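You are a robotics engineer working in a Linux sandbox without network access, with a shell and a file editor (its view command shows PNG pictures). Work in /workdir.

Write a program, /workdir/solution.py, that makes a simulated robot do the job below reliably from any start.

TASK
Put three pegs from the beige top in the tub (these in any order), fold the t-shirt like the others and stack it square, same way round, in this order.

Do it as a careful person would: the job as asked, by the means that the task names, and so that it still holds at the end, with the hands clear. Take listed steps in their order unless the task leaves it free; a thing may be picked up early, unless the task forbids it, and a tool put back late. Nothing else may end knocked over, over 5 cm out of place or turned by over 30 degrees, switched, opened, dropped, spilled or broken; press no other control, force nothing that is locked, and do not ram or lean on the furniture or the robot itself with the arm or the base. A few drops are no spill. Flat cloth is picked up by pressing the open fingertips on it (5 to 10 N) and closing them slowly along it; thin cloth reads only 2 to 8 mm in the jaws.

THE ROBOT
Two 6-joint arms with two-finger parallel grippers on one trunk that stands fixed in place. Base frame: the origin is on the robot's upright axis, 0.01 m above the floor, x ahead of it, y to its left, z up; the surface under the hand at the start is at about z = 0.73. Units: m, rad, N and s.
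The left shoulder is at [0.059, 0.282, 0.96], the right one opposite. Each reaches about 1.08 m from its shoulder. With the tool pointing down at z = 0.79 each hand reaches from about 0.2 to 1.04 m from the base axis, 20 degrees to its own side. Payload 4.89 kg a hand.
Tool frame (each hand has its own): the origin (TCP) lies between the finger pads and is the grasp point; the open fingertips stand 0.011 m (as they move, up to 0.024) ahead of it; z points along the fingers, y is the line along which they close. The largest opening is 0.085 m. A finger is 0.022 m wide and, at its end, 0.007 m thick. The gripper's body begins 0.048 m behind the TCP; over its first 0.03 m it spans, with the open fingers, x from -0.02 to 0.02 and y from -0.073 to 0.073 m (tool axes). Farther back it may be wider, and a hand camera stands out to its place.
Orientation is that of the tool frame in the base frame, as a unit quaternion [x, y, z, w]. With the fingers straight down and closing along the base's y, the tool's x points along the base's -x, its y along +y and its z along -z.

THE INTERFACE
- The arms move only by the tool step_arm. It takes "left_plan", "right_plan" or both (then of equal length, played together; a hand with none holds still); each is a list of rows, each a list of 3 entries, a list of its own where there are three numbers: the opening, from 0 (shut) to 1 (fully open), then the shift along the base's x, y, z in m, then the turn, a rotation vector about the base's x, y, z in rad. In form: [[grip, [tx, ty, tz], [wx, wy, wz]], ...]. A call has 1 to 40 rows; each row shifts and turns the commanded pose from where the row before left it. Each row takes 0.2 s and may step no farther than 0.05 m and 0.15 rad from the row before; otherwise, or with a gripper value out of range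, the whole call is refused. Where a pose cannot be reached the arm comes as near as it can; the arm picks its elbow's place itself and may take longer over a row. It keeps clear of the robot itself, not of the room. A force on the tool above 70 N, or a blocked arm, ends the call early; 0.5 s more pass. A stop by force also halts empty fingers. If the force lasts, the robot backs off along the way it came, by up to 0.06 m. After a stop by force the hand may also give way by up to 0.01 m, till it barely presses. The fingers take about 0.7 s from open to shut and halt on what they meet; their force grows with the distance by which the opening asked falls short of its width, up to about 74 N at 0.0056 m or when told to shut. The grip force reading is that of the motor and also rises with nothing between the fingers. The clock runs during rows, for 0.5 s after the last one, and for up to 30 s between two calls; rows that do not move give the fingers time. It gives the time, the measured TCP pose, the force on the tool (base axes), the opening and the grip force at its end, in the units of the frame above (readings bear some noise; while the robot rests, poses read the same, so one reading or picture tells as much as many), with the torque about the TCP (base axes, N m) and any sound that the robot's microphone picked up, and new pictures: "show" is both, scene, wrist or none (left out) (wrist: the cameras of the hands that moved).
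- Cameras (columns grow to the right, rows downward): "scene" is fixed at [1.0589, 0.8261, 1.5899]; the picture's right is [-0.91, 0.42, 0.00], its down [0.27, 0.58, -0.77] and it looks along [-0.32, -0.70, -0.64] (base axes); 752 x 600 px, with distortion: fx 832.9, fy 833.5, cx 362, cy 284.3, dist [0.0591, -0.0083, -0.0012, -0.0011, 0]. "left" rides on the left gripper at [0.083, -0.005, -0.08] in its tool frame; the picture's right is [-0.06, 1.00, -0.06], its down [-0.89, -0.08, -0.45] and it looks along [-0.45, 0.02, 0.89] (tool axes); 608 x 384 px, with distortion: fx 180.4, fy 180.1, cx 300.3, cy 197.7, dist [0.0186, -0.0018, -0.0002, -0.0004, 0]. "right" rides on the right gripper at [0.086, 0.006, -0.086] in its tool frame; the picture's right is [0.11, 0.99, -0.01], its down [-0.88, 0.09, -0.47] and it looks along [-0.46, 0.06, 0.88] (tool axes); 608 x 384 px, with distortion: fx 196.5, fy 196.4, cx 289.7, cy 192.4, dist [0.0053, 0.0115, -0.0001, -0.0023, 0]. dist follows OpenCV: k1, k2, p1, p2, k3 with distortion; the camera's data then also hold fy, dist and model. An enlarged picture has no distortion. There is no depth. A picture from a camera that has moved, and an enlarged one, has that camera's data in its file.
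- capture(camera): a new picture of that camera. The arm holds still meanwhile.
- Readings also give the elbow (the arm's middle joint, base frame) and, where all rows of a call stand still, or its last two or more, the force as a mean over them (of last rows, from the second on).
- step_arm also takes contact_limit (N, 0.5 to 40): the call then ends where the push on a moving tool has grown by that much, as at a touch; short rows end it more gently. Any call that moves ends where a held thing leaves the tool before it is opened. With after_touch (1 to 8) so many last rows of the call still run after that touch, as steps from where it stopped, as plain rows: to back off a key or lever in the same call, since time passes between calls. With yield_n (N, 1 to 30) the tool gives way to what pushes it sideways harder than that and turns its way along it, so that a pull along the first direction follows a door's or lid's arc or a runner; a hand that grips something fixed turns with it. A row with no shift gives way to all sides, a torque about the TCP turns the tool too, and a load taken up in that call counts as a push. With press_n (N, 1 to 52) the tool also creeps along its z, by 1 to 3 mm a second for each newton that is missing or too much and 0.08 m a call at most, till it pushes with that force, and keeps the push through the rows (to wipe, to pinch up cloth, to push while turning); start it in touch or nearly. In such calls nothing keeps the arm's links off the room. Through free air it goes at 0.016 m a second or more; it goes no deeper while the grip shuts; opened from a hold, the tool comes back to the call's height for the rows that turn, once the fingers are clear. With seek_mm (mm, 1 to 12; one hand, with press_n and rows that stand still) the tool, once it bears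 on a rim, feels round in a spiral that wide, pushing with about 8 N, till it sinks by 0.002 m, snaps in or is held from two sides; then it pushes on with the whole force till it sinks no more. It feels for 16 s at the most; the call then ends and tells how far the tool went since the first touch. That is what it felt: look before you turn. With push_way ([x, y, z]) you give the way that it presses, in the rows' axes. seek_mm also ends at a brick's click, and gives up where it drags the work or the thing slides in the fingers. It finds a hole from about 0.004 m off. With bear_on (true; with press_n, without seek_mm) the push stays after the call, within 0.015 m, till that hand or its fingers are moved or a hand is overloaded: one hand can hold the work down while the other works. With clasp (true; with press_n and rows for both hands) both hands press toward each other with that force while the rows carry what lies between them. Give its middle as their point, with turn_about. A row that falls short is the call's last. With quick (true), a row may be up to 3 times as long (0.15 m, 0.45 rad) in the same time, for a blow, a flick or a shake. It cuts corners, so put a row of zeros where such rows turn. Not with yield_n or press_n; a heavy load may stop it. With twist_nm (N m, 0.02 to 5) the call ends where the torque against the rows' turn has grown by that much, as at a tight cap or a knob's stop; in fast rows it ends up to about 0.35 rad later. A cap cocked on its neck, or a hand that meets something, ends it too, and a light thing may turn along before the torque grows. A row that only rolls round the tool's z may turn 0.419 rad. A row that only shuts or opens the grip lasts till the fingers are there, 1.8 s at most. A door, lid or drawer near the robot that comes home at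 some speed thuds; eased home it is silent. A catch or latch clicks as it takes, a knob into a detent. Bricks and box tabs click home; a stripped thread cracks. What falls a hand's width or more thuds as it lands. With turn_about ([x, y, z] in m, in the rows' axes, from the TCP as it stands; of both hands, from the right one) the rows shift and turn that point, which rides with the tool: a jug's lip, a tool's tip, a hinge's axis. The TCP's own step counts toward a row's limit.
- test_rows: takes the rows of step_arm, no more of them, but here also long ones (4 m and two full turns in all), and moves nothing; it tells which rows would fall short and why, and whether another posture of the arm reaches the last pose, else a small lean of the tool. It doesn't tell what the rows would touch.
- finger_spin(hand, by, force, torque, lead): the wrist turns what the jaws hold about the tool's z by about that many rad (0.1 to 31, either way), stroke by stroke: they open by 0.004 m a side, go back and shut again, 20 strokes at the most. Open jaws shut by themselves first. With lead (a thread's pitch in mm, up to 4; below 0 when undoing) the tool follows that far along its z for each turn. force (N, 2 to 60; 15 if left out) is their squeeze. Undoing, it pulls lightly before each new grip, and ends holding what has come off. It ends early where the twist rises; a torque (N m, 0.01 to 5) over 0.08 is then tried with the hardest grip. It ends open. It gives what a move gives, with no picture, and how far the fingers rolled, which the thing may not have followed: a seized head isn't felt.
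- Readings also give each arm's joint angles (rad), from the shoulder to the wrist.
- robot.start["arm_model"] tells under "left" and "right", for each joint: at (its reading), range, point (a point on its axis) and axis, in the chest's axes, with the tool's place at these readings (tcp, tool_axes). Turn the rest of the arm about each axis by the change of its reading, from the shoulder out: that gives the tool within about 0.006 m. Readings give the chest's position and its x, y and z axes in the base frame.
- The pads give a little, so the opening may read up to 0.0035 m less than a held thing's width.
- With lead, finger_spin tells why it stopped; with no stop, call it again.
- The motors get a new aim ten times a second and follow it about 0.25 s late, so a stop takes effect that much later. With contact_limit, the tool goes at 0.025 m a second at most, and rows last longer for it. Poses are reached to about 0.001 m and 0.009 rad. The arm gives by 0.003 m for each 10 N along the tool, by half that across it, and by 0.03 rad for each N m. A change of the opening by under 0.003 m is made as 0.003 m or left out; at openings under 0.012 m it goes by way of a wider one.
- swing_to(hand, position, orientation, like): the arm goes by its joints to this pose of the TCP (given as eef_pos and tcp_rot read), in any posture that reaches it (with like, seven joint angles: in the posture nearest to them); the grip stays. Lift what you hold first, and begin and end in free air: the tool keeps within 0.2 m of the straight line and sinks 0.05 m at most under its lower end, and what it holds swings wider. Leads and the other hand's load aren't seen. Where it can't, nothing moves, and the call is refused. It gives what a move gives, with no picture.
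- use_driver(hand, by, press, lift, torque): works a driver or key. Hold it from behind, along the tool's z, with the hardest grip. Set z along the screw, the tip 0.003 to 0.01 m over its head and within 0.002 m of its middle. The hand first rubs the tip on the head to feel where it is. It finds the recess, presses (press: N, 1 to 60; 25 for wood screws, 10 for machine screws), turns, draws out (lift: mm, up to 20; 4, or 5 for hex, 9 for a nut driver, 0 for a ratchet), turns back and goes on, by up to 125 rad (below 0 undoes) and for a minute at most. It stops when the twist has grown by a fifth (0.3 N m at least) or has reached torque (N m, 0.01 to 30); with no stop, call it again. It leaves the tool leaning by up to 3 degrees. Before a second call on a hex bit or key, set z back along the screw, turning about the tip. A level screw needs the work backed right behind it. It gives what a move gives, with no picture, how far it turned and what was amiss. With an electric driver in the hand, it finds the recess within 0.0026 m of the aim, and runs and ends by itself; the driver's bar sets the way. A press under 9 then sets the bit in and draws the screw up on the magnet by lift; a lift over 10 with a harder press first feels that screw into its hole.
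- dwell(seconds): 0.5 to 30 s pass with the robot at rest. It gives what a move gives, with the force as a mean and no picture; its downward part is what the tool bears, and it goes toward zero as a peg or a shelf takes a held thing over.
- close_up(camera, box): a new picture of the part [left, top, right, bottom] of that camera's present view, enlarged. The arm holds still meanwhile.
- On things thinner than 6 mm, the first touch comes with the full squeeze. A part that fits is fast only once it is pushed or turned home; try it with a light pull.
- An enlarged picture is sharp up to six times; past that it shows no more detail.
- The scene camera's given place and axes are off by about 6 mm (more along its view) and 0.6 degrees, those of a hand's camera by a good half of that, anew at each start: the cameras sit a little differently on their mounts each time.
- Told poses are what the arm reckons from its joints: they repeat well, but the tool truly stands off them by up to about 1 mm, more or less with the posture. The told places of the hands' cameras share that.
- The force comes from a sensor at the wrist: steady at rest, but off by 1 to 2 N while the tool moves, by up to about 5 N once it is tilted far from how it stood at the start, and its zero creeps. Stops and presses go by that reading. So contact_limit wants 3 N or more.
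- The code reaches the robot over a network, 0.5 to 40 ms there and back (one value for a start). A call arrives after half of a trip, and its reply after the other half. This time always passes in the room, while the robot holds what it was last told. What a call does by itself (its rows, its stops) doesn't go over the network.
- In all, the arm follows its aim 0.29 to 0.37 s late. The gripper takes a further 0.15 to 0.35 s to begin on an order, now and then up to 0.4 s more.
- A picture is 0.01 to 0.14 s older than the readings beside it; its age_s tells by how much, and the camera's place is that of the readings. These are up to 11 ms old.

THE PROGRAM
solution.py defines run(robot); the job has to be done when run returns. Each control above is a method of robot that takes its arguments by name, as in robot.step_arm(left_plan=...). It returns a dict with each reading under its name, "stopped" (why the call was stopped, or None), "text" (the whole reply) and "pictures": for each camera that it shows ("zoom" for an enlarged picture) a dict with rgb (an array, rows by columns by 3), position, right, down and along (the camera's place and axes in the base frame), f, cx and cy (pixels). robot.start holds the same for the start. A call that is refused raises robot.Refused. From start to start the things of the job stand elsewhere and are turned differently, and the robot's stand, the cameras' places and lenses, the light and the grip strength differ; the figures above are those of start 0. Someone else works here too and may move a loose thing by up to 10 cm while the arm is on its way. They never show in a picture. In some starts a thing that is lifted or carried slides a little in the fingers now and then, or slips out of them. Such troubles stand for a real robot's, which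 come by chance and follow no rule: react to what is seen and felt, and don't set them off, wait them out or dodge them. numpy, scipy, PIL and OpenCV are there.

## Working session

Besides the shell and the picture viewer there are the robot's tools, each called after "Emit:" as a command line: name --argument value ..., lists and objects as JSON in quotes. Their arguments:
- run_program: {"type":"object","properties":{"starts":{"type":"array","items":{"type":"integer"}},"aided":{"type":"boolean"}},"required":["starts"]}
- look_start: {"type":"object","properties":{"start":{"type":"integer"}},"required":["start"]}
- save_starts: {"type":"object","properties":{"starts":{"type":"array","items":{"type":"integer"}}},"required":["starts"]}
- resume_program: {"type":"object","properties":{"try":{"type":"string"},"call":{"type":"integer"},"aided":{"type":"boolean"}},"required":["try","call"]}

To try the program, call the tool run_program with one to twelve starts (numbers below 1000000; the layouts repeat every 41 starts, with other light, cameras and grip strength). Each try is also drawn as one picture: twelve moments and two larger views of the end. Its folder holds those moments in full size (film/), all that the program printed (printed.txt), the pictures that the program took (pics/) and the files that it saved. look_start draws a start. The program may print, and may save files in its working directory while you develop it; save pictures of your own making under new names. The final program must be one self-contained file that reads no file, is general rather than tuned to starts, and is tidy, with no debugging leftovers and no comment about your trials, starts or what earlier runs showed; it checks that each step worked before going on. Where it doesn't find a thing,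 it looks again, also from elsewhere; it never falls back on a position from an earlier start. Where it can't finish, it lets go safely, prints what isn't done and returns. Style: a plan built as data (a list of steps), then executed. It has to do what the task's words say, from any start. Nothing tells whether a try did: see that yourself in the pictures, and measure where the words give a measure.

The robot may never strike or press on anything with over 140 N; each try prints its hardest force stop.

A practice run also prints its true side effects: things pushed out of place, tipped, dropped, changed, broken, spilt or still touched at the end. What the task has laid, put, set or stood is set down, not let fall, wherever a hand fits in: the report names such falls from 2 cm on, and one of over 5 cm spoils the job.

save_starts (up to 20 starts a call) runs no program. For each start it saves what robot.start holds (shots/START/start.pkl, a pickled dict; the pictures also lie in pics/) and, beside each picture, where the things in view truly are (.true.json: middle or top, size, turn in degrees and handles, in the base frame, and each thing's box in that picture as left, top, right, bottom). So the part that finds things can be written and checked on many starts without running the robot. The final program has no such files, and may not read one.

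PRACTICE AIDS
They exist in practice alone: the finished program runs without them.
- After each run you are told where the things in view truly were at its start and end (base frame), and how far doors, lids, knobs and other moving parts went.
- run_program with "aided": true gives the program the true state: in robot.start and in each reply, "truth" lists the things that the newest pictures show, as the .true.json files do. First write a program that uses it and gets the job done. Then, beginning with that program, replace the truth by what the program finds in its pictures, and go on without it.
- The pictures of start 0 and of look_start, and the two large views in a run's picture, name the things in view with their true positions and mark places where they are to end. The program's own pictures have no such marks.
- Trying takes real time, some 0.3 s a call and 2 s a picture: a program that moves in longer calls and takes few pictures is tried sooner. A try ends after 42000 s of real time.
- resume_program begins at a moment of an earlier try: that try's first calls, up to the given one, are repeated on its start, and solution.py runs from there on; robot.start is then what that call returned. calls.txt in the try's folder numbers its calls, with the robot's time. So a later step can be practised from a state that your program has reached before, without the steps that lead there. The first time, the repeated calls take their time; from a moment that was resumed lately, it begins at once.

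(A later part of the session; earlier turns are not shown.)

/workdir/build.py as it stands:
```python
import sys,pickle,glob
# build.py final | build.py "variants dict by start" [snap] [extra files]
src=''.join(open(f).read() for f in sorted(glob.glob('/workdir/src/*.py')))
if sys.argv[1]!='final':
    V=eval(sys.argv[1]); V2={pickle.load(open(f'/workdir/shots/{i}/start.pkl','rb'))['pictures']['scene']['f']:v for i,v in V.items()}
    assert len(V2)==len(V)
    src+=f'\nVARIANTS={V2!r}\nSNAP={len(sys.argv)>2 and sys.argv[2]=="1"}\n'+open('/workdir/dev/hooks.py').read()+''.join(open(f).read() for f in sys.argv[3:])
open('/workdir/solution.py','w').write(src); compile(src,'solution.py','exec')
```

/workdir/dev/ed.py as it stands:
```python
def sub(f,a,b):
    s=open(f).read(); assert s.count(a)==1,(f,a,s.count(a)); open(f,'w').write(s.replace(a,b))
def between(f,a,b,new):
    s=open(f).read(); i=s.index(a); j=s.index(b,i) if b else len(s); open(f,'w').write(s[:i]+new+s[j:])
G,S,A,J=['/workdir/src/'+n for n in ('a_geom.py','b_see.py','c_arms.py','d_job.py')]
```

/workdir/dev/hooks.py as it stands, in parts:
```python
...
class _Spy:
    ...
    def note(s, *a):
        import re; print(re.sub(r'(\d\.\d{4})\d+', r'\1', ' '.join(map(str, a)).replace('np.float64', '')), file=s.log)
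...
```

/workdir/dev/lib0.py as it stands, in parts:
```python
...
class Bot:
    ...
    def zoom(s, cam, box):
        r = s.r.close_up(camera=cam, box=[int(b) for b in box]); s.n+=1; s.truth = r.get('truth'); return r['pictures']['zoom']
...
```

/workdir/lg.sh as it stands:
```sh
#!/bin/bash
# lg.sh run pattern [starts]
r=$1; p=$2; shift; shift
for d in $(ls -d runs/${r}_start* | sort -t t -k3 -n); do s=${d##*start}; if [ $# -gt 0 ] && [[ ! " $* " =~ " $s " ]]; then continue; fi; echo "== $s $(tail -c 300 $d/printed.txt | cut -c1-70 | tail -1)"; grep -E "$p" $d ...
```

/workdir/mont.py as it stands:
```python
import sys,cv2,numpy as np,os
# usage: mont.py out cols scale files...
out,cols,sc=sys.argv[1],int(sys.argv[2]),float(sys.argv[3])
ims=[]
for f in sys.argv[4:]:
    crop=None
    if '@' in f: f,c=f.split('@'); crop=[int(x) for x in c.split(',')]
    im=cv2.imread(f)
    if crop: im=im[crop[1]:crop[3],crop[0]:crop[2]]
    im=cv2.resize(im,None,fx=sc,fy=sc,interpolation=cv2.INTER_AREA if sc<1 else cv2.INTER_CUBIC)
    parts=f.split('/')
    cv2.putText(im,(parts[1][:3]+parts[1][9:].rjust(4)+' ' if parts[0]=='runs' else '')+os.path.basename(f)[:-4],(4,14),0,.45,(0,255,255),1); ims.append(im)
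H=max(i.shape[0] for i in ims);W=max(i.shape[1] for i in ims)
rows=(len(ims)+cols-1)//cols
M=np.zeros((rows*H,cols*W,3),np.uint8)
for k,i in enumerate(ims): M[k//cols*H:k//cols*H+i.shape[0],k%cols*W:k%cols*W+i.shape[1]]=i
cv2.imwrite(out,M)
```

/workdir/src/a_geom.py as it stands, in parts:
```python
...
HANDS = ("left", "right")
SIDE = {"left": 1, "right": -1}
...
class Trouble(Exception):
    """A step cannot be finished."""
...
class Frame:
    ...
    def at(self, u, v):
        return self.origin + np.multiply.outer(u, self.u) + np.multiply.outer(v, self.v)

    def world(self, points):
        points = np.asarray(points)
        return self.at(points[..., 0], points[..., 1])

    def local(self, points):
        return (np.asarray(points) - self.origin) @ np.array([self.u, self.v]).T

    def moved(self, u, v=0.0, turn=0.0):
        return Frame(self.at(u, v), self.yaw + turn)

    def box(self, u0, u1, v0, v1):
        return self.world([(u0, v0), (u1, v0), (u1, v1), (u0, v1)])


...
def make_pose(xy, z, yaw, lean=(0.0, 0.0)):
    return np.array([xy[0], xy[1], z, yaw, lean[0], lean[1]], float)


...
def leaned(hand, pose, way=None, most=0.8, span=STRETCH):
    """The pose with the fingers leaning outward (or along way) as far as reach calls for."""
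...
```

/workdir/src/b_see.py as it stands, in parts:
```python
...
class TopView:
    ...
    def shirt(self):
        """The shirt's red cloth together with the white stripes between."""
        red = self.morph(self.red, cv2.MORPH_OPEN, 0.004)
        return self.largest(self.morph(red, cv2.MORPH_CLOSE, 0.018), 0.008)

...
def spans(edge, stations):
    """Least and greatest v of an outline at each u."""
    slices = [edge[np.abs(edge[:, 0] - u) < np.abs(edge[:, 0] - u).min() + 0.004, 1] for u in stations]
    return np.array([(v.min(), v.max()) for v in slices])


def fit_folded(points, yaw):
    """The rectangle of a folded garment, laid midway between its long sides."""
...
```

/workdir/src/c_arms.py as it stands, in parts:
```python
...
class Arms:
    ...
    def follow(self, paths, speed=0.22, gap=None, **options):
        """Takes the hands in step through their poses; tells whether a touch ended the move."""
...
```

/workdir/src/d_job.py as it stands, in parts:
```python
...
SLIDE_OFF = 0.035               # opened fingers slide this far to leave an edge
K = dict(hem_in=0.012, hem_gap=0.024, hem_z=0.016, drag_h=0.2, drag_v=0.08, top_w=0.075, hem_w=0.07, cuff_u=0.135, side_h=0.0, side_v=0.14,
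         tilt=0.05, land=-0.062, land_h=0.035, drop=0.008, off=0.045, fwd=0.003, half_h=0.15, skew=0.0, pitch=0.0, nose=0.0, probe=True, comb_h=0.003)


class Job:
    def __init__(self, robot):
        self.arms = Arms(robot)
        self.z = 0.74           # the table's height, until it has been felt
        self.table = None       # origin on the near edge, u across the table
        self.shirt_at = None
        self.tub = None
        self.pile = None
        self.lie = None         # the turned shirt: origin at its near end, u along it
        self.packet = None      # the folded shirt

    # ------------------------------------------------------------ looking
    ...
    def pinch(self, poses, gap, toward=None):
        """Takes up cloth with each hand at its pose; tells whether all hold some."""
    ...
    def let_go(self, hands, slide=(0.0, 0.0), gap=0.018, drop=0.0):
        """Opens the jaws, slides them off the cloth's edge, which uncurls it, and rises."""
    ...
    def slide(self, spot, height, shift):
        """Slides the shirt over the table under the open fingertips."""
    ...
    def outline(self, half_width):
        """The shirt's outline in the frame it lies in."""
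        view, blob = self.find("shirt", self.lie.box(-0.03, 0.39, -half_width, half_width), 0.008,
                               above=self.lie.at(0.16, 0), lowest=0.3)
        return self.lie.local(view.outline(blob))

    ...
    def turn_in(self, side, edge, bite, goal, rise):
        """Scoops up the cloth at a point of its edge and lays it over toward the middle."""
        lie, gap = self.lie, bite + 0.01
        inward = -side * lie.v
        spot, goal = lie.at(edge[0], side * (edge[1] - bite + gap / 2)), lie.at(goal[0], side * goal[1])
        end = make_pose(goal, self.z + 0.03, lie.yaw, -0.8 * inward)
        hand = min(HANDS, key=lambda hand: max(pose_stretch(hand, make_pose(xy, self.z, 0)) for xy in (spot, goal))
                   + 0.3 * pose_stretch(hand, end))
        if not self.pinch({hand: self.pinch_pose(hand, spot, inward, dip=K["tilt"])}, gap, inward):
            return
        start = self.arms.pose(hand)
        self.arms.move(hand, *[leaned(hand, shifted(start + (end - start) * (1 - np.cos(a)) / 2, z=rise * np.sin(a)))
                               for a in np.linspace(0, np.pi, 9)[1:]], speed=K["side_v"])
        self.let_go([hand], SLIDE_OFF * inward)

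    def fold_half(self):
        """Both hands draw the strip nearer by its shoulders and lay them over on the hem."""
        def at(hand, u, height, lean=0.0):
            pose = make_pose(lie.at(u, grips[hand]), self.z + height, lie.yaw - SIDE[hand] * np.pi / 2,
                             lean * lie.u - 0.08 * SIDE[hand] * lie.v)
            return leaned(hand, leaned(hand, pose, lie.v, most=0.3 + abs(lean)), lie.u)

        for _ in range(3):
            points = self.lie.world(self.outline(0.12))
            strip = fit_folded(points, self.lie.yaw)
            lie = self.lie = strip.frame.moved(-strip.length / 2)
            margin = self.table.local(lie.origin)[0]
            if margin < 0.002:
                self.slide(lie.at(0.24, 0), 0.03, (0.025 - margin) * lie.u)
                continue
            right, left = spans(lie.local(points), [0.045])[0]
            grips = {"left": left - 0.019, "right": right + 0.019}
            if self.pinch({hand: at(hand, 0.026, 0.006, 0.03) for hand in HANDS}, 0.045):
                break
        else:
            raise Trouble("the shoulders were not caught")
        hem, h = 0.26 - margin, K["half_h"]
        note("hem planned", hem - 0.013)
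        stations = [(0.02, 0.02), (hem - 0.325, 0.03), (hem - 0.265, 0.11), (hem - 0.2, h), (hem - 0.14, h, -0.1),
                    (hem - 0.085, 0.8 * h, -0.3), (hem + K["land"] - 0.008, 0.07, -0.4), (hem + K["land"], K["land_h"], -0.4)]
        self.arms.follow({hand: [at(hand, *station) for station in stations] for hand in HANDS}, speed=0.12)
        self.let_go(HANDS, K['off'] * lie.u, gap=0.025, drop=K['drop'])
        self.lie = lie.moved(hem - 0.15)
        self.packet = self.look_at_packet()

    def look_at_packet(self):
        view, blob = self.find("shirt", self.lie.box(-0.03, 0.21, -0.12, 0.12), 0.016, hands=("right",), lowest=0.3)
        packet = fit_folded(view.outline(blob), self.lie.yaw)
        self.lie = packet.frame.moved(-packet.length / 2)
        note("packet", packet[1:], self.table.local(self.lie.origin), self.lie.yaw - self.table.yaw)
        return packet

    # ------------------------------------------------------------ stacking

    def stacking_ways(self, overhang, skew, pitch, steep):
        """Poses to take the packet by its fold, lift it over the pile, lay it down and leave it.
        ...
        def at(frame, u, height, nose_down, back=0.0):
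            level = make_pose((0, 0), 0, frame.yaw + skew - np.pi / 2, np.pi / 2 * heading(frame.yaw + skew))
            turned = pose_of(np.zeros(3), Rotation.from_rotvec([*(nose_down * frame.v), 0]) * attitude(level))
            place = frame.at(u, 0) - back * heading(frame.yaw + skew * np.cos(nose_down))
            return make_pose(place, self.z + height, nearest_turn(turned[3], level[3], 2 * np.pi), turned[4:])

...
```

```bash
cd /workdir; rm -f pics/m0.png; python3 mont.py pics/m0.png 5 0.4 $(ls runs/019*/side*.jpg | tail -4) $(ls runs/019*/v*.jpg | tail -1) $(ls runs/020*/side*.jpg | tail -4) $(ls runs/020*/v*.jpg | tail -1); ./lg.sh 019 "packet|let_go"; ./lg.sh 020 "packet|let_go"
```

```text
== 2 
[16] fold_half/let_go | l [0.8391, 0.0266, 0.7933] g0.0252 0.0 | r [0.8435, -0.1005, 0.7925] g0.0248 0.1 
[18] fold_half/let_go | l [0.875, 0.029, 0.7878] g0.0252 0.1 | r [0.88, -0.1003, 0.7871] g0.0248 0.1 
[20] fold_half/let_go | l [0.914, 0.0327, 0.7807] g0.0252 0.0 | r [0.9177, -0.1004, 0.7812] g0.0248 0.0 
[22] fold_half/let_go | l [0.9136, 0.0322, 0.8404] g0.0252 0.2 | r [0.9179, -0.1001, 0.84] g0.0248 0.1 
[24] fold_half/look_at_packet/find/look | l [0.4987, 0.4593, 1.0827] g0.0252 0.0 
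[25] fold_half/look_at_packet/find/look | r [0.8316, -0.105, 1.0291] g0.0248 0.1 
packet ((0.1638), (0.1474)) [0.0910 0.0278] -0.0606
== 8 
[16] fold_half/let_go | l [0.8435, 0.1527, 0.8055] g0.0253 0.1 | r [0.8749, 0.0321, 0.8028] g0.0253 0.2 
[18] fold_half/let_go | l [0.8788, 0.1662, 0.7996] g0.0253 0.0 | r [0.9091, 0.0429, 0.7977] g0.0253 0.1 
[20] fold_half/let_go | l [0.9148, 0.1802, 0.7951] g0.0253 0.1 | r [0.9434, 0.0554, 0.7869] g0.0253 0.0 
[22] fold_half/let_go | l [0.9133, 0.1805, 0.8545] g0.0253 0.1 | r [0.9441, 0.0545, 0.8485] g0.0253 0.1 
[24] fold_half/look_at_packet/find/look | l [0.5001, 0.4598, 1.0823] g0.0253 0.0 
[25] fold_half/look_at_packet/find/look | r [0.8909, 0.0246, 1.0882] g0.0253 0.0 
packet ((0.1709), (0.1347)) [ 0.0851 -0.0194] 0.1193
```

View /workdir/pics/m0.png

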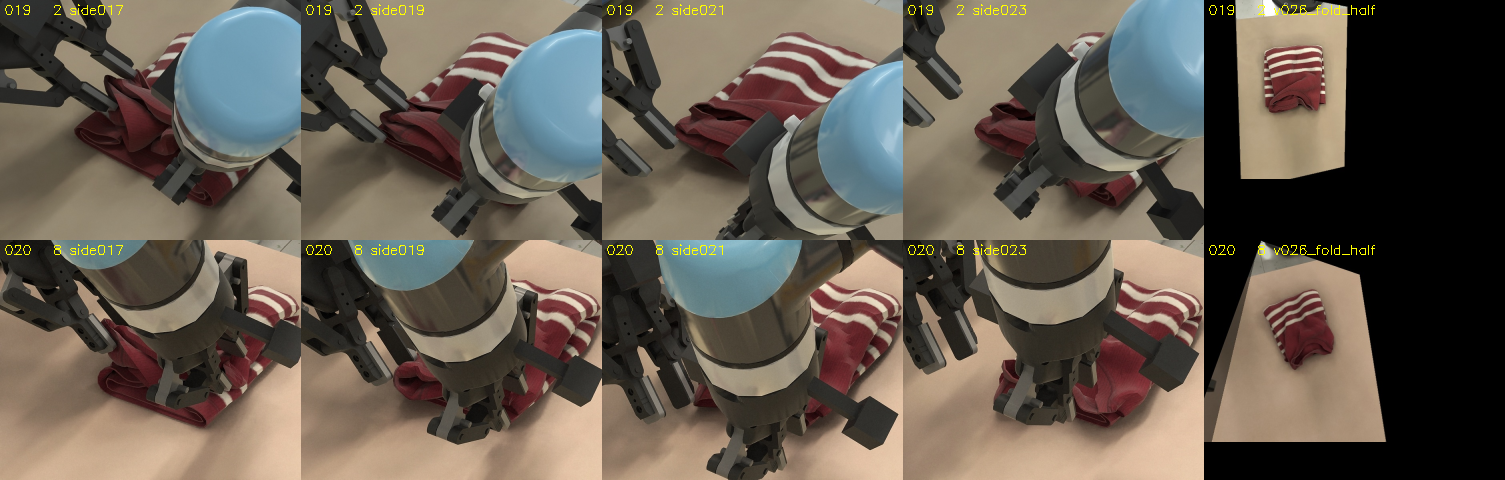

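```bash
cd /workdir && rm -f pics/m0.png; python3 - <<'E'
import cv2,glob,numpy as np
ims=[]
for r in ('018','019','020'):
    d=glob.glob(f'runs/{r}_*')[0]
    f=sorted(glob.glob(d+'/pics/*zoom.png'))[-1]; im=cv2.imread(f); print(im.shape); ims.append(im)
f=sorted(glob.glob('runs/019_*/side021.jpg'))[0]; im=cv2.imread(f); ims.append(cv2.resize(im,None,fx=ims[0].shape[0]/im.shape[0],fy=ims[0].shape[0]/im.shape[0]))
W=max(i.shape[1] for i in ims); ims=[np.pad(i,((0,ims[0].shape[0]-i.shape[0]),(0,W-i.shape[1]),(0,0))) for i in ims]
cv2.imwrite('pics/m0.png',np.clip(1.3*np.vstack([np.hstack(ims[:2]),np.hstack(ims[2:])]),0,255))
E
```

```text
(384, 608, 3)
(384, 608, 3)
(384, 608, 3)[ WARN:0@0.054] global loadsave.cpp:1063 imwrite_ Unsupported depth image for selected encoder is fallbacked to CV_8U.
```

View /workdir/pics/m0.png

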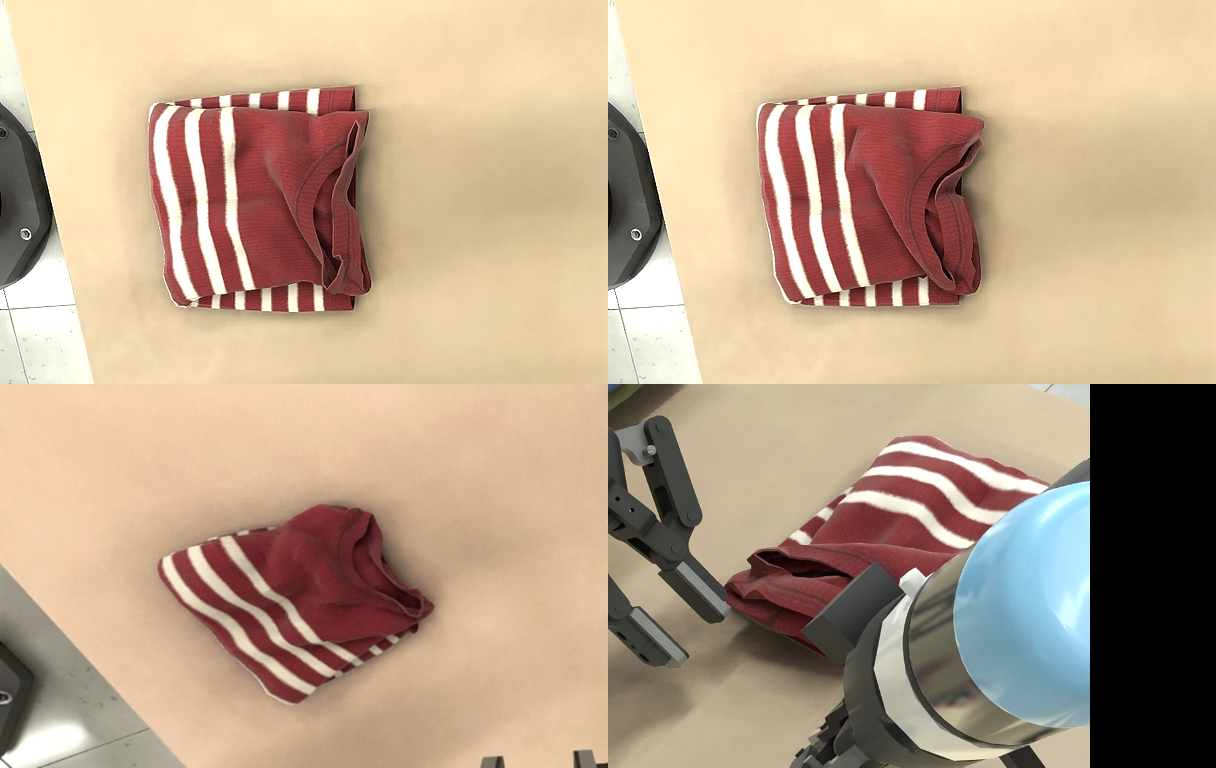

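```bash
cd /workdir && python3 - <<'E'
exec(open('dev/ed.py').read())
sub(J,"""{"left": left - 0.019, "right": right + 0.019}""","""{"left": left - K["inset"], "right": right + K["inset"]}""")
sub(J,"at(hand, 0.026, 0.006, 0.03) for hand in HANDS}, 0.045)","at(hand, K['sh_u'], 0.006, K['sh_dip']) for hand in HANDS}, K['sh_gap'], lie.u if K['scoop'] else None)")
sub(J,"land=-0.062,","inset=0.019, sh_u=0.026, sh_gap=0.045, sh_dip=0.03, scoop=False, land=-0.062,")
E
X=dev/rel.py python3 rs.py 012 fold_half "{'all':dict(off=0.05,drop=0.008,inset=.014,sh_u=.023,sh_gap=.029,land=-.055)}" 0 fold_half >/dev/null
```

```text
(no output)
```

Emit:
resume_program --try "012_start2" --call 165

```text
start 2: the program ran to its end; ended at 316 s after 28 calls; force stops 0; side effects: none; picture: runs/021_start2/film.png
truly, at the start (base frame, m): peg middle [0.736, 0.295, 0.745], turned -74.0 degrees; shirt tub top [0.849, 0.237, 0.744], turned -73.0 degrees; peg middle [0.755, 0.113, 0.745], turned -112.0 degrees; peg middle [0.692, 0.267, 0.745], turned -59.0 degrees; striped t-shirt middle [0.856, -0.065, 0.742], its own corners (two of the hem, then the upper outer ends) [[0.652, 0.033, 0.742], [0.703, -0.231, 0.745], [0.982, -0.253, 0.743], [0.902, 0.157, 0.743]], the middle of its top edge [1.014, -0.034, 0.742], 100% lying open; folded blue t-shirt middle [0.807, -0.353, 0.769]; tub middle [0.849, 0.237, 0.756], turned -73.0 degrees; folded green t-shirt middle [0.813, -0.359, 0.75]
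truly, at the end (base frame, m): peg middle [0.826, 0.229, 0.749], turned -73.0 degrees; shirt tub top [0.849, 0.237, 0.744], turned -73.0 degrees; peg middle [0.874, 0.24, 0.749], turned -73.0 degrees; peg middle [0.85, 0.235, 0.749], turned -73.0 degrees; striped t-shirt middle [0.802, -0.037, 0.755], its own corners (two of the hem, then the upper outer ends) [[0.873, -0.003, 0.749], [0.877, -0.077, 0.757], [0.845, -0.06, 0.748], [0.823, 0.002, 0.752]], the middle of its top edge [0.887, -0.035, 0.759], 27% lying open; folded blue t-shirt middle [0.807, -0.353, 0.769]
```

```bash
cd /workdir && X=dev/rel.py python3 rs.py 012 fold_half "{'all':dict(off=0.05,drop=0.008,inset=.014,sh_u=.016,sh_gap=.044,sh_dip=.06,scoop=True,land=-.055)}" 0 fold_half >/dev/null
```

```text
(no output)
```

Emit:
resume_program --try "012_start2" --call 165

```text
start 2: the program ran to its end; ended at 317 s after 28 calls; force stops 0; side effects: none; picture: runs/022_start2/film.png
truly, at the start (base frame, m): peg middle [0.736, 0.295, 0.745], turned -74.0 degrees; shirt tub top [0.849, 0.237, 0.744], turned -73.0 degrees; peg middle [0.755, 0.113, 0.745], turned -112.0 degrees; peg middle [0.692, 0.267, 0.745], turned -59.0 degrees; striped t-shirt middle [0.856, -0.065, 0.742], its own corners (two of the hem, then the upper outer ends) [[0.652, 0.033, 0.742], [0.703, -0.231, 0.745], [0.982, -0.253, 0.743], [0.902, 0.157, 0.743]], the middle of its top edge [1.014, -0.034, 0.742], 100% lying open; folded blue t-shirt middle [0.807, -0.353, 0.769]; tub middle [0.849, 0.237, 0.756], turned -73.0 degrees; folded green t-shirt middle [0.813, -0.359, 0.75]
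truly, at the end (base frame, m): peg middle [0.826, 0.229, 0.749], turned -73.0 degrees; shirt tub top [0.849, 0.237, 0.744], turned -73.0 degrees; peg middle [0.874, 0.24, 0.749], turned -73.0 degrees; peg middle [0.85, 0.235, 0.749], turned -73.0 degrees; striped t-shirt middle [0.798, -0.044, 0.754], its own corners (two of the hem, then the upper outer ends) [[0.869, -0.019, 0.749], [0.877, -0.096, 0.751], [0.835, -0.08, 0.752], [0.816, -0.002, 0.751]], the middle of its top edge [0.876, -0.031, 0.75], 27% lying open; folded blue t-shirt middle [0.807, -0.353, 0.769]
```

```bash
cd /workdir; rm -f pics/m0.png; cat > dev/relsheet.sh <<'E'
F=""; for r in $*; do F="$F $(ls runs/$r*/side*.jpg | sed -n '2p;4p;6p') $(ls runs/$r*/pics/*zoom.png | tail -1)"; ./lg.sh $r "^packet|fold_half/pinch.*g0.00"; done; python3 mont.py pics/m0.png 4 0.5 $F
E
bash dev/relsheet.sh 021 022
```

```text
== 2 
[8] fold_half/pinch | l [0.7034, 0.016, 0.7677] g0.0021 85.9 | r [0.7072, -0.1002, 0.7682] g0.0035 31.5 
packet ((0.1649), (0.1511)) [0.0932 0.0280] -0.0888
== 2 
[8] fold_half/pinch | l [0.7168, 0.0168, 0.7678] g0.0028 85.4 | r [0.7212, -0.1008, 0.7683] g0.0024 85.5 
packet ((0.1659), (0.1527)) [0.0875 0.0195] -0.1255
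```

View /workdir/pics/m0.png

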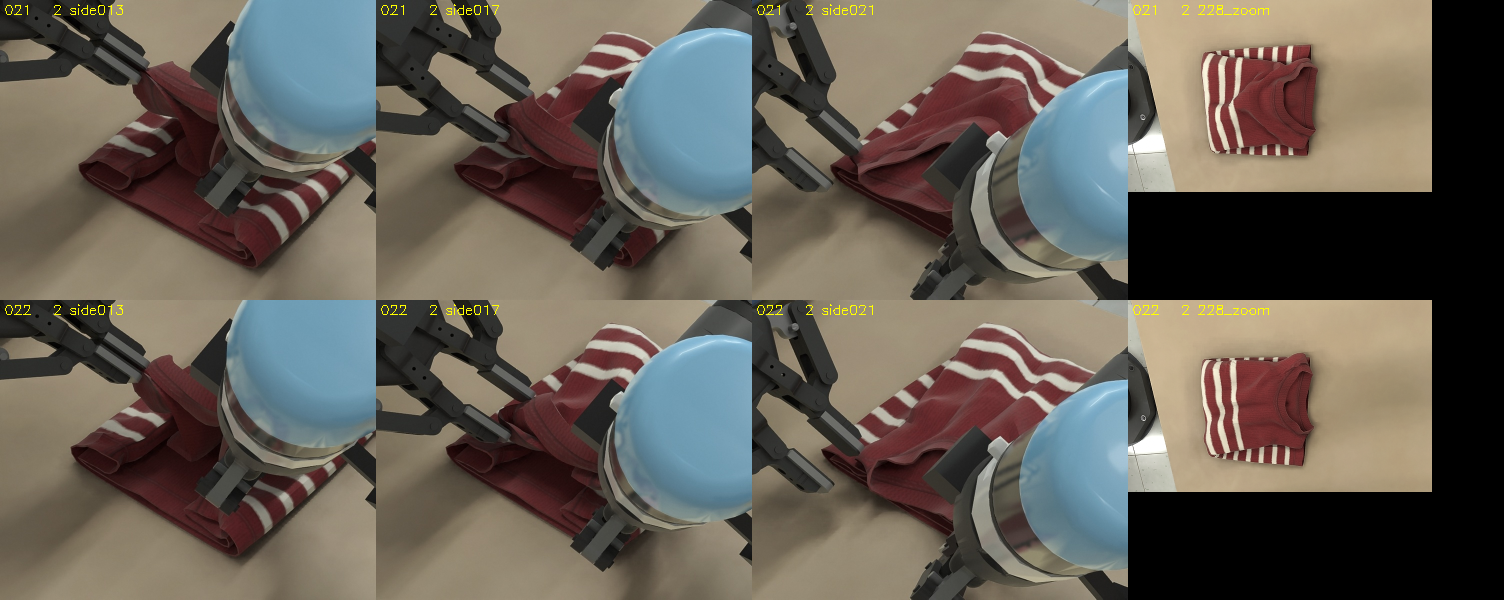

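```bash
cd /workdir && python3 - <<'E'
exec(open('dev/ed.py').read())
between(J,"    def fold_half(self):","    def look_at_packet(self):",'''    def fold_half(self):
        """Both hands draw the strip nearer by its shoulders and lay them over on the hem."""
        def at(hand, frame, u, height, lean=0.0):
            pose = make_pose(frame.at(u, grips[hand]), self.z + height, frame.yaw - SIDE[hand] * np.pi / 2,
                             lean * frame.u - 0.08 * SIDE[hand] * frame.v)
            return leaned(hand, leaned(hand, pose, frame.v, most=0.3 + abs(lean)), frame.u)

        def through(frame, stations):
            self.arms.follow({hand: [at(hand, frame, *station) for station in stations] for hand in HANDS}, speed=0.12)

        for _ in range(4):
            points = self.lie.world(self.outline(0.12))
            strip = fit_folded(points, self.lie.yaw)
            lie = self.lie = strip.frame.moved(-strip.length / 2)
            margin = self.table.local(lie.origin)[0]
            if margin < 0.008:
                self.slide(lie.at(0.24, 0), 0.03, (0.03 - margin) * lie.u)
                continue
            right, left = spans(lie.local(points), [0.045])[0]
            grips = {"left": left - K["inset"], "right": right + K["inset"]}
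            if self.pinch({hand: at(hand, lie, K["sh_u"], 0.006, K["sh_dip"]) for hand in HANDS}, K["sh_gap"], lie.u if K["scoop"] else None):
                break
        else:
            raise Trouble("the shoulders were not caught")
        hem, h = lie.moved(0.25 - margin), K["half_h"]
        grips = {hand: SIDE[hand] * ((left - right) / 2 - K["inset"] + K["spread"]) for hand in HANDS}
        through(hem, [(margin - 0.225, 0.02), (-0.315, 0.03), (-0.255, 0.11), (-0.19, h)])
        hem = self.find_hem(hem)
        through(hem, [(-0.13, h, -0.1), (-0.07, 0.8 * h, -0.3), (K["land"] - 0.008, 0.07, -0.4), (K["land"], K["land_h"], -0.4)])
        self.let_go(HANDS, K["off"] * hem.u, gap=0.025, drop=K["drop"])
        self.lie = hem.moved(-0.16)
        self.packet = self.look_at_packet()

    def find_hem(self, expected):
        """The middle of the strip's hem; each hand's camera sees the corner on its side."""
        corners = []
        for hand in HANDS:
            view = self.view(hand, expected.box(-0.08, 0.04, -0.1, 0.1), 0.008, zoom=False)
            blob = view.shirt()
            if blob is None:
                return expected
            points = expected.local(view.outline(blob)) * [1, SIDE[hand]]
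            end = spans(points[:, ::-1], [0.04])[0, 1]
            corners.append((end, SIDE[hand] * spans(points, [end - 0.03])[0, 1]))
        note("hem", corners)
        u, v = np.clip(np.mean(corners, 0), -0.025, 0.025)
        return expected.moved(u, v, v / 0.2)

''')
between(J,"K = dict(","\n\n\nclass Job",'''K = dict(hem_in=0.012, hem_gap=0.024, hem_z=0.016, drag_h=0.2, drag_v=0.08, top_w=0.076, hem_w=0.07, cuff_u=0.135, side_h=0.0, side_v=0.14,
         tilt=0.05, inset=0.014, sh_u=0.016, sh_gap=0.044, sh_dip=0.06, scoop=True, spread=0.002, land=-0.036, land_h=0.035, drop=0.008, off=0.05, fwd=0.003,
         half_h=0.15, skew=0.0, pitch=0.0, nose=0.0, probe=True, comb_h=0.0042, over=0.0)''')
sub(J,"place = frame.at(u, 0) - back","place = frame.at(u, 0.015 * np.sin(skew)) - back")
sub(J,"""                               for a in np.linspace(0, np.pi, 9)[1:]], speed=K["side_v"])""","""                               for a in np.linspace(0, np.pi, 9)[1:]], speed=K["side_v"])""")
sub(J,"(1 - np.cos(a)) / 2, z=rise * np.sin(a)))","(1 - np.cos(a)) / 2, K['over'] * rise * np.sin(a) * inward, rise * np.sin(a)))")
E
./lg.sh 012 "^strip|^cuff|^dragged" | cut -c1-120; python3 build.py "{0:{},1:{},3:{},5:{},6:{},10:dict(over=.15),11:dict(over=.15),16:{},17:{},18:{},13:dict(over=.2),12:dict(over=.2)}"
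```

```text
== 2 
cuff 1 [0.2156 0.1986 ]
cuff -1 [0.2116 0.1936]
strip sleeve_fold [[-125, 68], [-210, 69], [-132, 68], [-133, 89], [-132, 114]]
strip hem_fold [[-125, 68], [-210, 67], [-133, 67], [-134, 88], [-132, 108]]
strip hem_fold [[-124, 68], [-209, 69], [-132, 69], [-133, 71], [-132, 70]]
strip sleeve_fold [[-73, 65], [-74, 68], [-71, 69], [-91, 71], [-126, 67]]
strip hem_fold [[-75, 64], [-76, 67], [-76, 70], [-82, 71], [-80, 69]]
== 4 
cuff 1 [0.1635 0.1575]
dragged 0.0037
cuff 1 [0.2121 0.1938]
cuff -1 [0.2095 0.1919]
strip sleeve_fold [[-105, 68], [-210, 70], [-134, 70], [-136, 76], [-135, 79]]
strip sleeve_fold [[-76, 62], [-77, 66], [-74, 67], [-76, 75], [-118, 76]]
strip hem_fold [[-76, 63], [-77, 67], [-73, 69], [-75, 75], [-69, 75]]
== 7 
cuff 1 [0.1630 0.1542]
dragged 0.0018
cuff 1 [0.2116 0.1934]
cuff -1 [0.1590 0.1513]
dragged -0.0003
cuff -1 [0.2110 0.1925]
strip sleeve_fold [[-117, 67], [-210, 67], [-132, 58], [-132, 101], [-130, 110]]
strip hem_fold [[-118, 65], [-212, 67], [-133, 60], [-133, 61], [-130, 57]]
strip sleeve_fold [[-80, 60], [-79, 66], [-78, 61], [-86, 62], [-90, 55]]
== 8 The hands could not be taken clear: an arm met something in its way.
cuff 1 [0.1799 0.1756]
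dragged 0.0131
cuff 1 [0.1847 0.1778 ]
cuff -1 [0.1563 0.1512]
dragged 0.0022
cuff -1 [0.1784 0.1720]
dragged 0.0392
strip sleeve_fold [[-105, 71], [-211, 76], [-130, 73], [-127, 101], [-120, 135]]
strip hem_fold [[-104, 71], [-211, 76], [-130, 79], [-127, 80], [-118, 69]]
strip sleeve_fold [[-78, 65], [-79, 73], [-74, 75], [-91, 79], [-119, 69]]
strip hem_fold [[-79, 64], [-80, 71], [-77, 75], [-68, 78], [-53, 70]]
== 9 
cuff 1 [0.1516 0.1493]
dragged 0.0717
cuff -1 [0.1536  0.1496]
dragged 0.0721
strip sleeve_fold [[-108, 76], [-166, 76], [-131, 72], [-130, 99], [-127, 118]]
strip hem_fold [[-108, 77], [-166, 77], [-130, 73], [-130, 75], [-127, 71]]
strip sleeve_fold [[-81, 69], [-80, 71], [-78, 70], [-95, 73], [-121, 70]]
strip hem_fold [[-80, 70], [-80, 72], [-76, 71], [-82, 73], [-80, 70]]
== 12 
cuff 1 [0.1699 0.1669]
dragged 5.5805e-05
cuff 1 [0.2150 0.1970 ]
cuff -1 [0.1643 0.1562]
dragged 0.0006
cuff -1 [0.2147 0.1965]
strip sleeve_fold [[-117, 79], [-207, 72], [-128, 75], [-131, 83], [-131, 84]]
strip sleeve_fold [[-83, 73], [-82, 68], [-78, 74], [-82, 82], [-84, 84]]
== 13 
cuff 1 [0.1971 0.1857]
cuff -1 [0.1568 0.1523]
dragged 0.0015
cuff -1 [0.1757 0.1701]
dragged 0.0009
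cuff -1 [0.2183 0.1999]
strip sleeve_fold [[-102, 69], [-211, 74], [-131, 76], [-131, 82], [-131, 88]]
strip sleeve_fold [[-73, 63], [-72, 69], [-72, 76], [-80, 82], [-84, 87]]
== 14 
cuff 1 [0.2083 0.1912]
cuff -1 [0.2112 0.1946]
strip sleeve_fold [[-117, 73], [-209, 75], [-131, 75], [-132, 79], [-131, 79]]
strip sleeve_fold [[-81, 66], [-79, 70], [-75, 72], [-77, 77], [-75, 78]]
== 15 
cuff 1 [0.2134 0.1928]
cuff -1 [0.2126 0.1952]
strip sleeve_fold [[-125, 73], [-208, 75], [-131, 74], [-131, 76], [-130, 76]]
strip sleeve_fold [[-76, 67], [-75, 70], [-71, 73], [-79, 75], [-107, 73]]
strip hem_fold [[-76, 67], [-75, 70], [-75, 73], [-74, 75], [-69, 74]]
== 19 Stopped: an arm met something in its way. Not done: make sure that it 
cuff 1 [0.2139 0.1953]
cuff -1 [0.2138 0.1952]
strip sleeve_fold [[-121, 73], [-202, 75], [-128, 76], [-130, 77], [-130, 76]]
strip sleeve_fold [[-78, 67], [-77, 70], [-75, 72], [-75, 75], [-74, 74]]
```

Emit:
run_program --starts '[0,1,3,5,6,10,11,16,17,18,13,12]' --aided true

```text
start 0: the program ran to its end; ended at 383 s after 191 calls; force stops 0; side effects: none; picture: runs/023_start0/film.png
truly, at the start (base frame, m): peg middle [0.776, 0.042, 0.735], turned -116.0 degrees; shirt tub top [0.884, 0.151, 0.734], turned -90.0 degrees; peg middle [0.737, 0.162, 0.735], turned -94.0 degrees; peg middle [0.778, 0.177, 0.735], turned -81.0 degrees; striped t-shirt middle [0.854, -0.139, 0.734], its own corners (two of the hem, then the upper outer ends) [[0.663, -0.027, 0.732], [0.698, -0.294, 0.734], [0.979, -0.327, 0.733], [0.835, -0.015, 0.744]], the middle of its top edge [1.008, -0.107, 0.732], 96% lying open; folded blue t-shirt middle [0.847, -0.453, 0.759]; folded green t-shirt middle [0.85, -0.46, 0.74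]; tub middle [0.884, 0.151, 0.746], turned -90.0 degrees
truly, at the end (base frame, m): peg middle [0.884, 0.149, 0.739], turned -89.0 degrees; shirt tub top [0.884, 0.151, 0.734], turned -90.0 degrees; peg middle [0.864, 0.15, 0.739], turned -90.0 degrees; peg middle [0.906, 0.149, 0.739], turned -90.0 degrees; striped t-shirt middle [0.843, -0.446, 0.783], its own corners (two of the hem, then the upper outer ends) [[0.913, -0.451, 0.784], [0.897, -0.509, 0.781], [0.887, -0.423, 0.782], [0.838, -0.501, 0.796]], the middle of its top edge [0.93, -0.464, 0.775], 27% lying open

start 1: the program ran to its end; ended at 343 s after 170 calls; force stops 0; side effects: none; picture: runs/023_start1/film.png
truly, at the start (base frame, m): peg middle [0.682, 0.183, 0.748], turned -42.0 degrees; shirt tub top [0.828, 0.361, 0.747], turned -75.0 degrees; peg middle [0.771, 0.233, 0.748], turned -76.0 degrees; peg middle [0.699, 0.381, 0.748], turned -93.0 degrees; striped t-shirt middle [0.891, 0.082, 0.747], its own corners (two of the hem, then the upper outer ends) [[0.677, 0.133, 0.745], [0.783, -0.115, 0.747], [1.058, -0.053, 0.745], [0.909, 0.291, 0.745]], the middle of its top edge [1.016, 0.164, 0.745], 97% lying open; tub middle [0.828, 0.361, 0.758], turned -75.0 degrees; folded blue t-shirt middle [0.857, -0.198, 0.772]; folded green t-shirt middle [0.864, -0.202, 0.753]
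truly, at the end (base frame, m): peg middle [0.826, 0.362, 0.752], turned -74.0 degrees; shirt tub top [0.828, 0.361, 0.747], turned -75.0 degrees; peg middle [0.849, 0.366, 0.752], turned -74.0 degrees; peg middle [0.808, 0.356, 0.752], turned -75.0 degrees; striped t-shirt middle [0.852, -0.199, 0.798], its own corners (two of the hem, then the upper outer ends) [[0.935, -0.163, 0.8], [0.924, -0.21, 0.796], [0.9, -0.199, 0.799], [0.869, -0.228, 0.8]], the middle of its top edge [0.936, -0.179, 0.801], 27% lying open

start 3: the program ran to its end; ended at 290 s after 156 calls; force stops 0; side effects: none; picture: runs/023_start3/film.png
truly, at the start (base frame, m): peg middle [0.805, 0.069, 0.738], turned -79.0 degrees; shirt tub top [0.87, 0.18, 0.737], turned -91.0 degrees; peg middle [0.769, 0.222, 0.738], turned -72.0 degrees; peg middle [0.749, 0.043, 0.738], turned -133.0 degrees; striped t-shirt middle [0.901, -0.111, 0.737], its own corners (two of the hem, then the upper outer ends) [[0.702, -0.01, 0.736], [0.749, -0.275, 0.737], [1.031, -0.28, 0.735], [0.961, 0.096, 0.736]], the middle of its top edge [1.056, -0.104, 0.735], 99% lying open; folded blue t-shirt middle [0.827, -0.432, 0.763]; folded green t-shirt middle [0.833, -0.438, 0.743]; tub middle [0.87, 0.18, 0.748], turned -91.0 degrees
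truly, at the end (base frame, m): peg middle [0.871, 0.18, 0.742], turned -90.0 degrees; shirt tub top [0.87, 0.18, 0.737], turned -91.0 degrees; peg middle [0.89, 0.18, 0.742], turned -90.0 degrees; peg middle [0.848, 0.179, 0.742], turned -90.0 degrees; striped t-shirt middle [0.816, -0.429, 0.787], its own corners (two of the hem, then the upper outer ends) [[0.887, -0.406, 0.781], [0.892, -0.447, 0.786], [0.86, -0.409, 0.787], [0.831, -0.479, 0.785]], the middle of its top edge [0.906, -0.433, 0.787], 28% lying open

start 5: the program ran to its end; ended at 327 s after 168 calls; force stops 0; side effects: none; picture: runs/023_start5/film.png
truly, at the start (base frame, m): peg middle [0.754, 0.026, 0.755], turned -99.0 degrees; shirt tub top [0.874, 0.124, 0.754], turned -97.0 degrees; peg middle [0.705, 0.074, 0.755], turned -79.0 degrees; peg middle [0.769, 0.179, 0.755], turned -67.0 degrees; striped t-shirt middle [0.848, -0.172, 0.752], its own corners (two of the hem, then the upper outer ends) [[0.663, -0.054, 0.762], [0.672, -0.313, 0.755], [0.945, -0.377, 0.753], [0.926, 0.041, 0.752]], the middle of its top edge [1.008, -0.164, 0.752], 100% lying open; folded blue t-shirt middle [0.746, -0.5, 0.779]; folded green t-shirt middle [0.747, -0.508, 0.759]; tub middle [0.874, 0.124, 0.766], turned -97.0 degrees
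truly, at the end (base frame, m): peg middle [0.901, 0.121, 0.759], turned -96.0 degrees; shirt tub top [0.879, 0.124, 0.754], turned -97.0 degrees; peg middle [0.884, 0.122, 0.759], turned -97.0 degrees; peg middle [0.859, 0.126, 0.759], turned -96.0 degrees; striped t-shirt middle [0.746, -0.495, 0.808], its own corners (two of the hem, then the upper outer ends) [[0.83, -0.543, 0.809], [0.754, -0.57, 0.801], [0.78, -0.535, 0.811], [0.74, -0.523, 0.821]], the middle of its top edge [0.814, -0.554, 0.808], 26% lying open; folded blue t-shirt middle [0.746, -0.5, 0.778]; folded green t-shirt middle [0.747, -0.508, 0.759]

start 6: the program ran to its end; ended at 455 s after 232 calls; force stops 0; side effects: none; picture: runs/023_start6/film.png
truly, at the start (base frame, m): peg middle [0.786, 0.18, 0.74], turned -99.0 degrees; shirt tub top [0.86, 0.147, 0.739], turned -97.0 degrees; peg middle [0.758, 0.024, 0.74], turned -95.0 degrees; peg middle [0.674, 0.127, 0.74], turned -61.0 degrees; striped t-shirt middle [0.849, -0.147, 0.738], its own corners (two of the hem, then the upper outer ends) [[0.657, -0.03, 0.737], [0.682, -0.298, 0.739], [0.962, -0.338, 0.738], [0.923, 0.061, 0.737]], the middle of its top edge [1.0, -0.123, 0.737], 100% lying open; tub middle [0.86, 0.147, 0.751], turned -97.0 degrees; folded blue t-shirt middle [0.88, -0.487, 0.764]; folded green t-shirt middle [0.88, -0.495, 0.745]
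truly, at the end (base frame, m): peg middle [0.863, 0.145, 0.744], turned -97.0 degrees; shirt tub top [0.863, 0.146, 0.739], turned -97.0 degrees; peg middle [0.885, 0.142, 0.744], turned -97.0 degrees; peg middle [0.842, 0.148, 0.744], turned -96.0 degrees; striped t-shirt middle [0.88, -0.487, 0.791], its own corners (two of the hem, then the upper outer ends) [[0.924, -0.53, 0.797], [0.928, -0.575, 0.789], [0.801, -0.518, 0.775], [0.885, -0.526, 0.79]], the middle of its top edge [0.946, -0.536, 0.786], 26% lying open

start 10: the program ran to its end; ended at 379 s after 190 calls; force stops 0; side effects: none; picture: runs/023_start10/film.png
truly, at the start (base frame, m): peg middle [0.801, 0.039, 0.75], turned -108.0 degrees; shirt tub top [0.868, 0.174, 0.75], turned -89.0 degrees; peg middle [0.767, 0.197, 0.75], turned -81.0 degrees; peg middle [0.742, 0.03, 0.75], turned -131.0 degrees; striped t-shirt middle [0.865, -0.137, 0.748], its own corners (two of the hem, then the upper outer ends) [[0.668, -0.029, 0.748], [0.709, -0.295, 0.748], [0.966, -0.33, 0.752], [0.927, 0.082, 0.748]], the middle of its top edge [1.022, -0.118, 0.747], 100% lying open; folded blue t-shirt middle [0.769, -0.393, 0.775]; folded green t-shirt middle [0.774, -0.4, 0.755]; tub middle [0.868, 0.174, 0.762], turned -89.0 degrees
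truly, at the end (base frame, m): peg middle [0.892, 0.174, 0.754], turned -90.0 degrees; shirt tub top [0.868, 0.174, 0.75], turned -89.0 degrees; peg middle [0.873, 0.172, 0.754], turned -88.0 degrees; peg middle [0.847, 0.172, 0.754], turned -90.0 degrees; striped t-shirt middle [0.76, -0.389, 0.8], its own corners (two of the hem, then the upper outer ends) [[0.836, -0.379, 0.807], [0.83, -0.437, 0.8], [0.791, -0.425, 0.8], [0.778, -0.362, 0.796]], the middle of its top edge [0.841, -0.394, 0.797], 24% lying open; folded blue t-shirt middle [0.768, -0.393, 0.774]; folded green t-shirt middle [0.774, -0.4, 0.755]

start 11: the program ran to its end; ended at 325 s after 167 calls; force stops 0; side effects: none; picture: runs/023_start11/film.png
truly, at the start (base frame, m): peg middle [0.734, 0.114, 0.748], turned -103.0 degrees; shirt tub top [0.901, 0.085, 0.747], turned -87.0 degrees; peg middle [0.759, -0.045, 0.748], turned -139.0 degrees; peg middle [0.773, 0.147, 0.748], turned -57.0 degrees; striped t-shirt middle [0.848, -0.224, 0.747], its own corners (two of the hem, then the upper outer ends) [[0.674, -0.08, 0.745], [0.672, -0.349, 0.746], [0.942, -0.424, 0.746], [0.833, -0.16, 0.76]], the middle of its top edge [1.013, -0.215, 0.745], 93% lying open; tub middle [0.901, 0.085, 0.758], turned -87.0 degrees; folded blue t-shirt middle [0.84, -0.575, 0.772]; folded green t-shirt middle [0.838, -0.583, 0.753]
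truly, at the end (base frame, m): peg middle [0.906, 0.081, 0.752], turned -87.0 degrees; shirt tub top [0.901, 0.085, 0.747], turned -87.0 degrees; peg middle [0.923, 0.087, 0.752], turned -87.0 degrees; peg middle [0.881, 0.086, 0.752], turned -87.0 degrees; striped t-shirt middle [0.835, -0.566, 0.797], its own corners (two of the hem, then the upper outer ends) [[0.898, -0.62, 0.795], [0.866, -0.622, 0.792], [0.875, -0.607, 0.795], [0.829, -0.606, 0.805]], the middle of its top edge [0.881, -0.645, 0.803], 27% lying open

start 16: the program ran to its end; ended at 293 s after 155 calls; force stops 0; side effects: none; picture: runs/023_start16/film.png
truly, at the start (base frame, m): peg middle [0.752, 0.281, 0.753], turned -72.0 degrees; shirt tub top [0.862, 0.243, 0.752], turned -76.0 degrees; peg middle [0.721, 0.102, 0.753], turned -88.0 degrees; peg middle [0.705, 0.239, 0.753], turned -77.0 degrees; striped t-shirt middle [0.866, -0.06, 0.751], its own corners (two of the hem, then the upper outer ends) [[0.664, 0.039, 0.749], [0.712, -0.226, 0.751], [0.937, -0.198, 0.781], [0.917, 0.16, 0.75]], the middle of its top edge [1.025, -0.034, 0.749], 100% lying open; tub middle [0.862, 0.243, 0.763], turned -76.0 degrees
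truly, at the end (base frame, m): peg middle [0.887, 0.245, 0.757], turned -76.0 degrees; shirt tub top [0.862, 0.243, 0.752], turned -76.0 degrees; peg middle [0.841, 0.236, 0.757], turned -76.0 degrees; peg middle [0.864, 0.24, 0.757], turned -75.0 degrees; striped t-shirt middle [0.83, -0.402, 0.803], its own corners (two of the hem, then the upper outer ends) [[0.822, -0.323, 0.801], [0.894, -0.379, 0.808], [0.862, -0.361, 0.806], [0.884, -0.408, 0.81]], the middle of its top edge [0.856, -0.323, 0.79], 27% lying open

start 17: the program ran to its end; ended at 327 s after 176 calls; force stops 0; side effects: none; picture: runs/023_start17/film.png
truly, at the start (base frame, m): peg middle [0.692, 0.046, 0.749], turned -64.0 degrees; shirt tub top [0.888, 0.16, 0.748], turned -97.0 degrees; peg middle [0.762, 0.155, 0.749], turned -92.0 degrees; peg middle [0.796, 0.067, 0.749], turned -92.0 degrees; striped t-shirt middle [0.875, -0.132, 0.747], its own corners (two of the hem, then the upper outer ends) [[0.682, -0.02, 0.746], [0.71, -0.287, 0.748], [0.926, -0.225, 0.769], [0.944, 0.081, 0.747]], the middle of its top edge [1.035, -0.121, 0.745], 100% lying open; folded blue t-shirt middle [0.899, -0.452, 0.773]; folded green t-shirt middle [0.9, -0.46, 0.753]
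truly, at the end (base frame, m): peg middle [0.885, 0.16, 0.753], turned -98.0 degrees; shirt tub top [0.888, 0.16, 0.748], turned -97.0 degrees; peg middle [0.911, 0.155, 0.753], turned -98.0 degrees; peg middle [0.91, 0.156, 0.762], turned -98.0 degrees; striped t-shirt middle [0.907, -0.456, 0.799], its own corners (two of the hem, then the upper outer ends) [[1.007, -0.49, 0.786], [0.938, -0.531, 0.79], [0.912, -0.491, 0.798], [0.949, -0.454, 0.801]], the middle of its top edge [0.956, -0.517, 0.788], 25% lying open

start 18: the program ran to its end; ended at 419 s after 209 calls; force stops 0; side effects: none; picture: runs/023_start18/film.png
truly, at the start (base frame, m): peg middle [0.774, -0.02, 0.745], turned -108.0 degrees; shirt tub top [0.886, 0.055, 0.745], turned -101.0 degrees; peg middle [0.786, 0.127, 0.745], turned -103.0 degrees; peg middle [0.72, -0.012, 0.745], turned -88.0 degrees; striped t-shirt middle [0.826, -0.226, 0.744], its own corners (two of the hem, then the upper outer ends) [[0.651, -0.094, 0.742], [0.646, -0.362, 0.743], [0.818, -0.316, 0.759], [0.923, -0.025, 0.743]], the middle of its top edge [0.988, -0.237, 0.743], 95% lying open
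truly, at the end (base frame, m): peg middle [0.889, 0.055, 0.749], turned -100.0 degrees; shirt tub top [0.887, 0.055, 0.745], turned -101.0 degrees; peg middle [0.908, 0.054, 0.749], turned -101.0 degrees; peg middle [0.866, 0.06, 0.749], turned -101.0 degrees; striped t-shirt middle [0.841, -0.583, 0.801], its own corners (two of the hem, then the upper outer ends) [[0.883, -0.586, 0.78], [0.761, -0.625, 0.763], [0.849, -0.613, 0.808], [0.833, -0.594, 0.819]], the middle of its top edge [0.844, -0.655, 0.814], 22% lying open

start 13: the program ran to its end; ended at 343 s after 180 calls; force stops 0; side effects: none; picture: runs/023_start13/film.png
truly, at the start (base frame, m): peg middle [0.743, 0.136, 0.742], turned -85.0 degrees; shirt tub top [0.875, 0.042, 0.741], turned -90.0 degrees; peg middle [0.761, -0.017, 0.742], turned -129.0 degrees; peg middle [0.786, 0.084, 0.742], turned -75.0 degrees; striped t-shirt middle [0.818, -0.247, 0.741], its own corners (two of the hem, then the upper outer ends) [[0.645, -0.099, 0.739], [0.632, -0.368, 0.741], [0.899, -0.454, 0.74], [0.893, -0.163, 0.758]], the middle of its top edge [0.978, -0.248, 0.739], 98% lying open; folded blue t-shirt middle [0.707, -0.494, 0.767]
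truly, at the end (base frame, m): peg middle [0.877, 0.042, 0.746], turned -90.0 degrees; shirt tub top [0.875, 0.042, 0.741], turned -90.0 degrees; peg middle [0.854, 0.041, 0.746], turned -90.0 degrees; peg middle [0.895, 0.042, 0.746], turned -89.0 degrees; striped t-shirt middle [0.7, -0.494, 0.79], its own corners (two of the hem, then the upper outer ends) [[0.783, -0.481, 0.791], [0.778, -0.528, 0.789], [0.732, -0.498, 0.79], [0.701, -0.551, 0.792]], the middle of its top edge [0.783, -0.509, 0.792], 24% lying open; folded blue t-shirt middle [0.707, -0.494, 0.766]; folded green t-shirt middle [0.712, -0.501, 0.747]

start 12: the program ran to its end; ended at 430 s after 191 calls; force stops 0; side effects: none; picture: runs/023_start12/film.png
truly, at the start (base frame, m): peg middle [0.766, 0.044, 0.743], turned -117.0 degrees; shirt tub top [0.885, 0.097, 0.742], turned -99.0 degrees; peg middle [0.7, 0.09, 0.743], turned -59.0 degrees; peg middle [0.784, 0.133, 0.743], turned -73.0 degrees; striped t-shirt middle [0.836, -0.2, 0.74], its own corners (two of the hem, then the upper outer ends) [[0.653, -0.065, 0.74], [0.654, -0.335, 0.743], [0.924, -0.409, 0.741], [0.923, 0.009, 0.741]], the middle of its top edge [0.997, -0.2, 0.74], 100% lying open; folded blue t-shirt middle [0.813, -0.547, 0.767]; folded green t-shirt middle [0.819, -0.552, 0.747]; tub middle [0.885, 0.097, 0.753], turned -99.0 degrees
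truly, at the end (base frame, m): peg middle [0.887, 0.097, 0.747], turned -100.0 degrees; shirt tub top [0.885, 0.097, 0.742], turned -99.0 degrees; peg middle [0.865, 0.101, 0.747], turned -99.0 degrees; peg middle [0.906, 0.095, 0.747], turned -99.0 degrees; striped t-shirt middle [0.807, -0.548, 0.79], its own corners (two of the hem, then the upper outer ends) [[0.872, -0.522, 0.789], [0.881, -0.55, 0.793], [0.858, -0.536, 0.782], [0.826, -0.609, 0.788]], the middle of its top edge [0.887, -0.53, 0.783], 26% lying open
```

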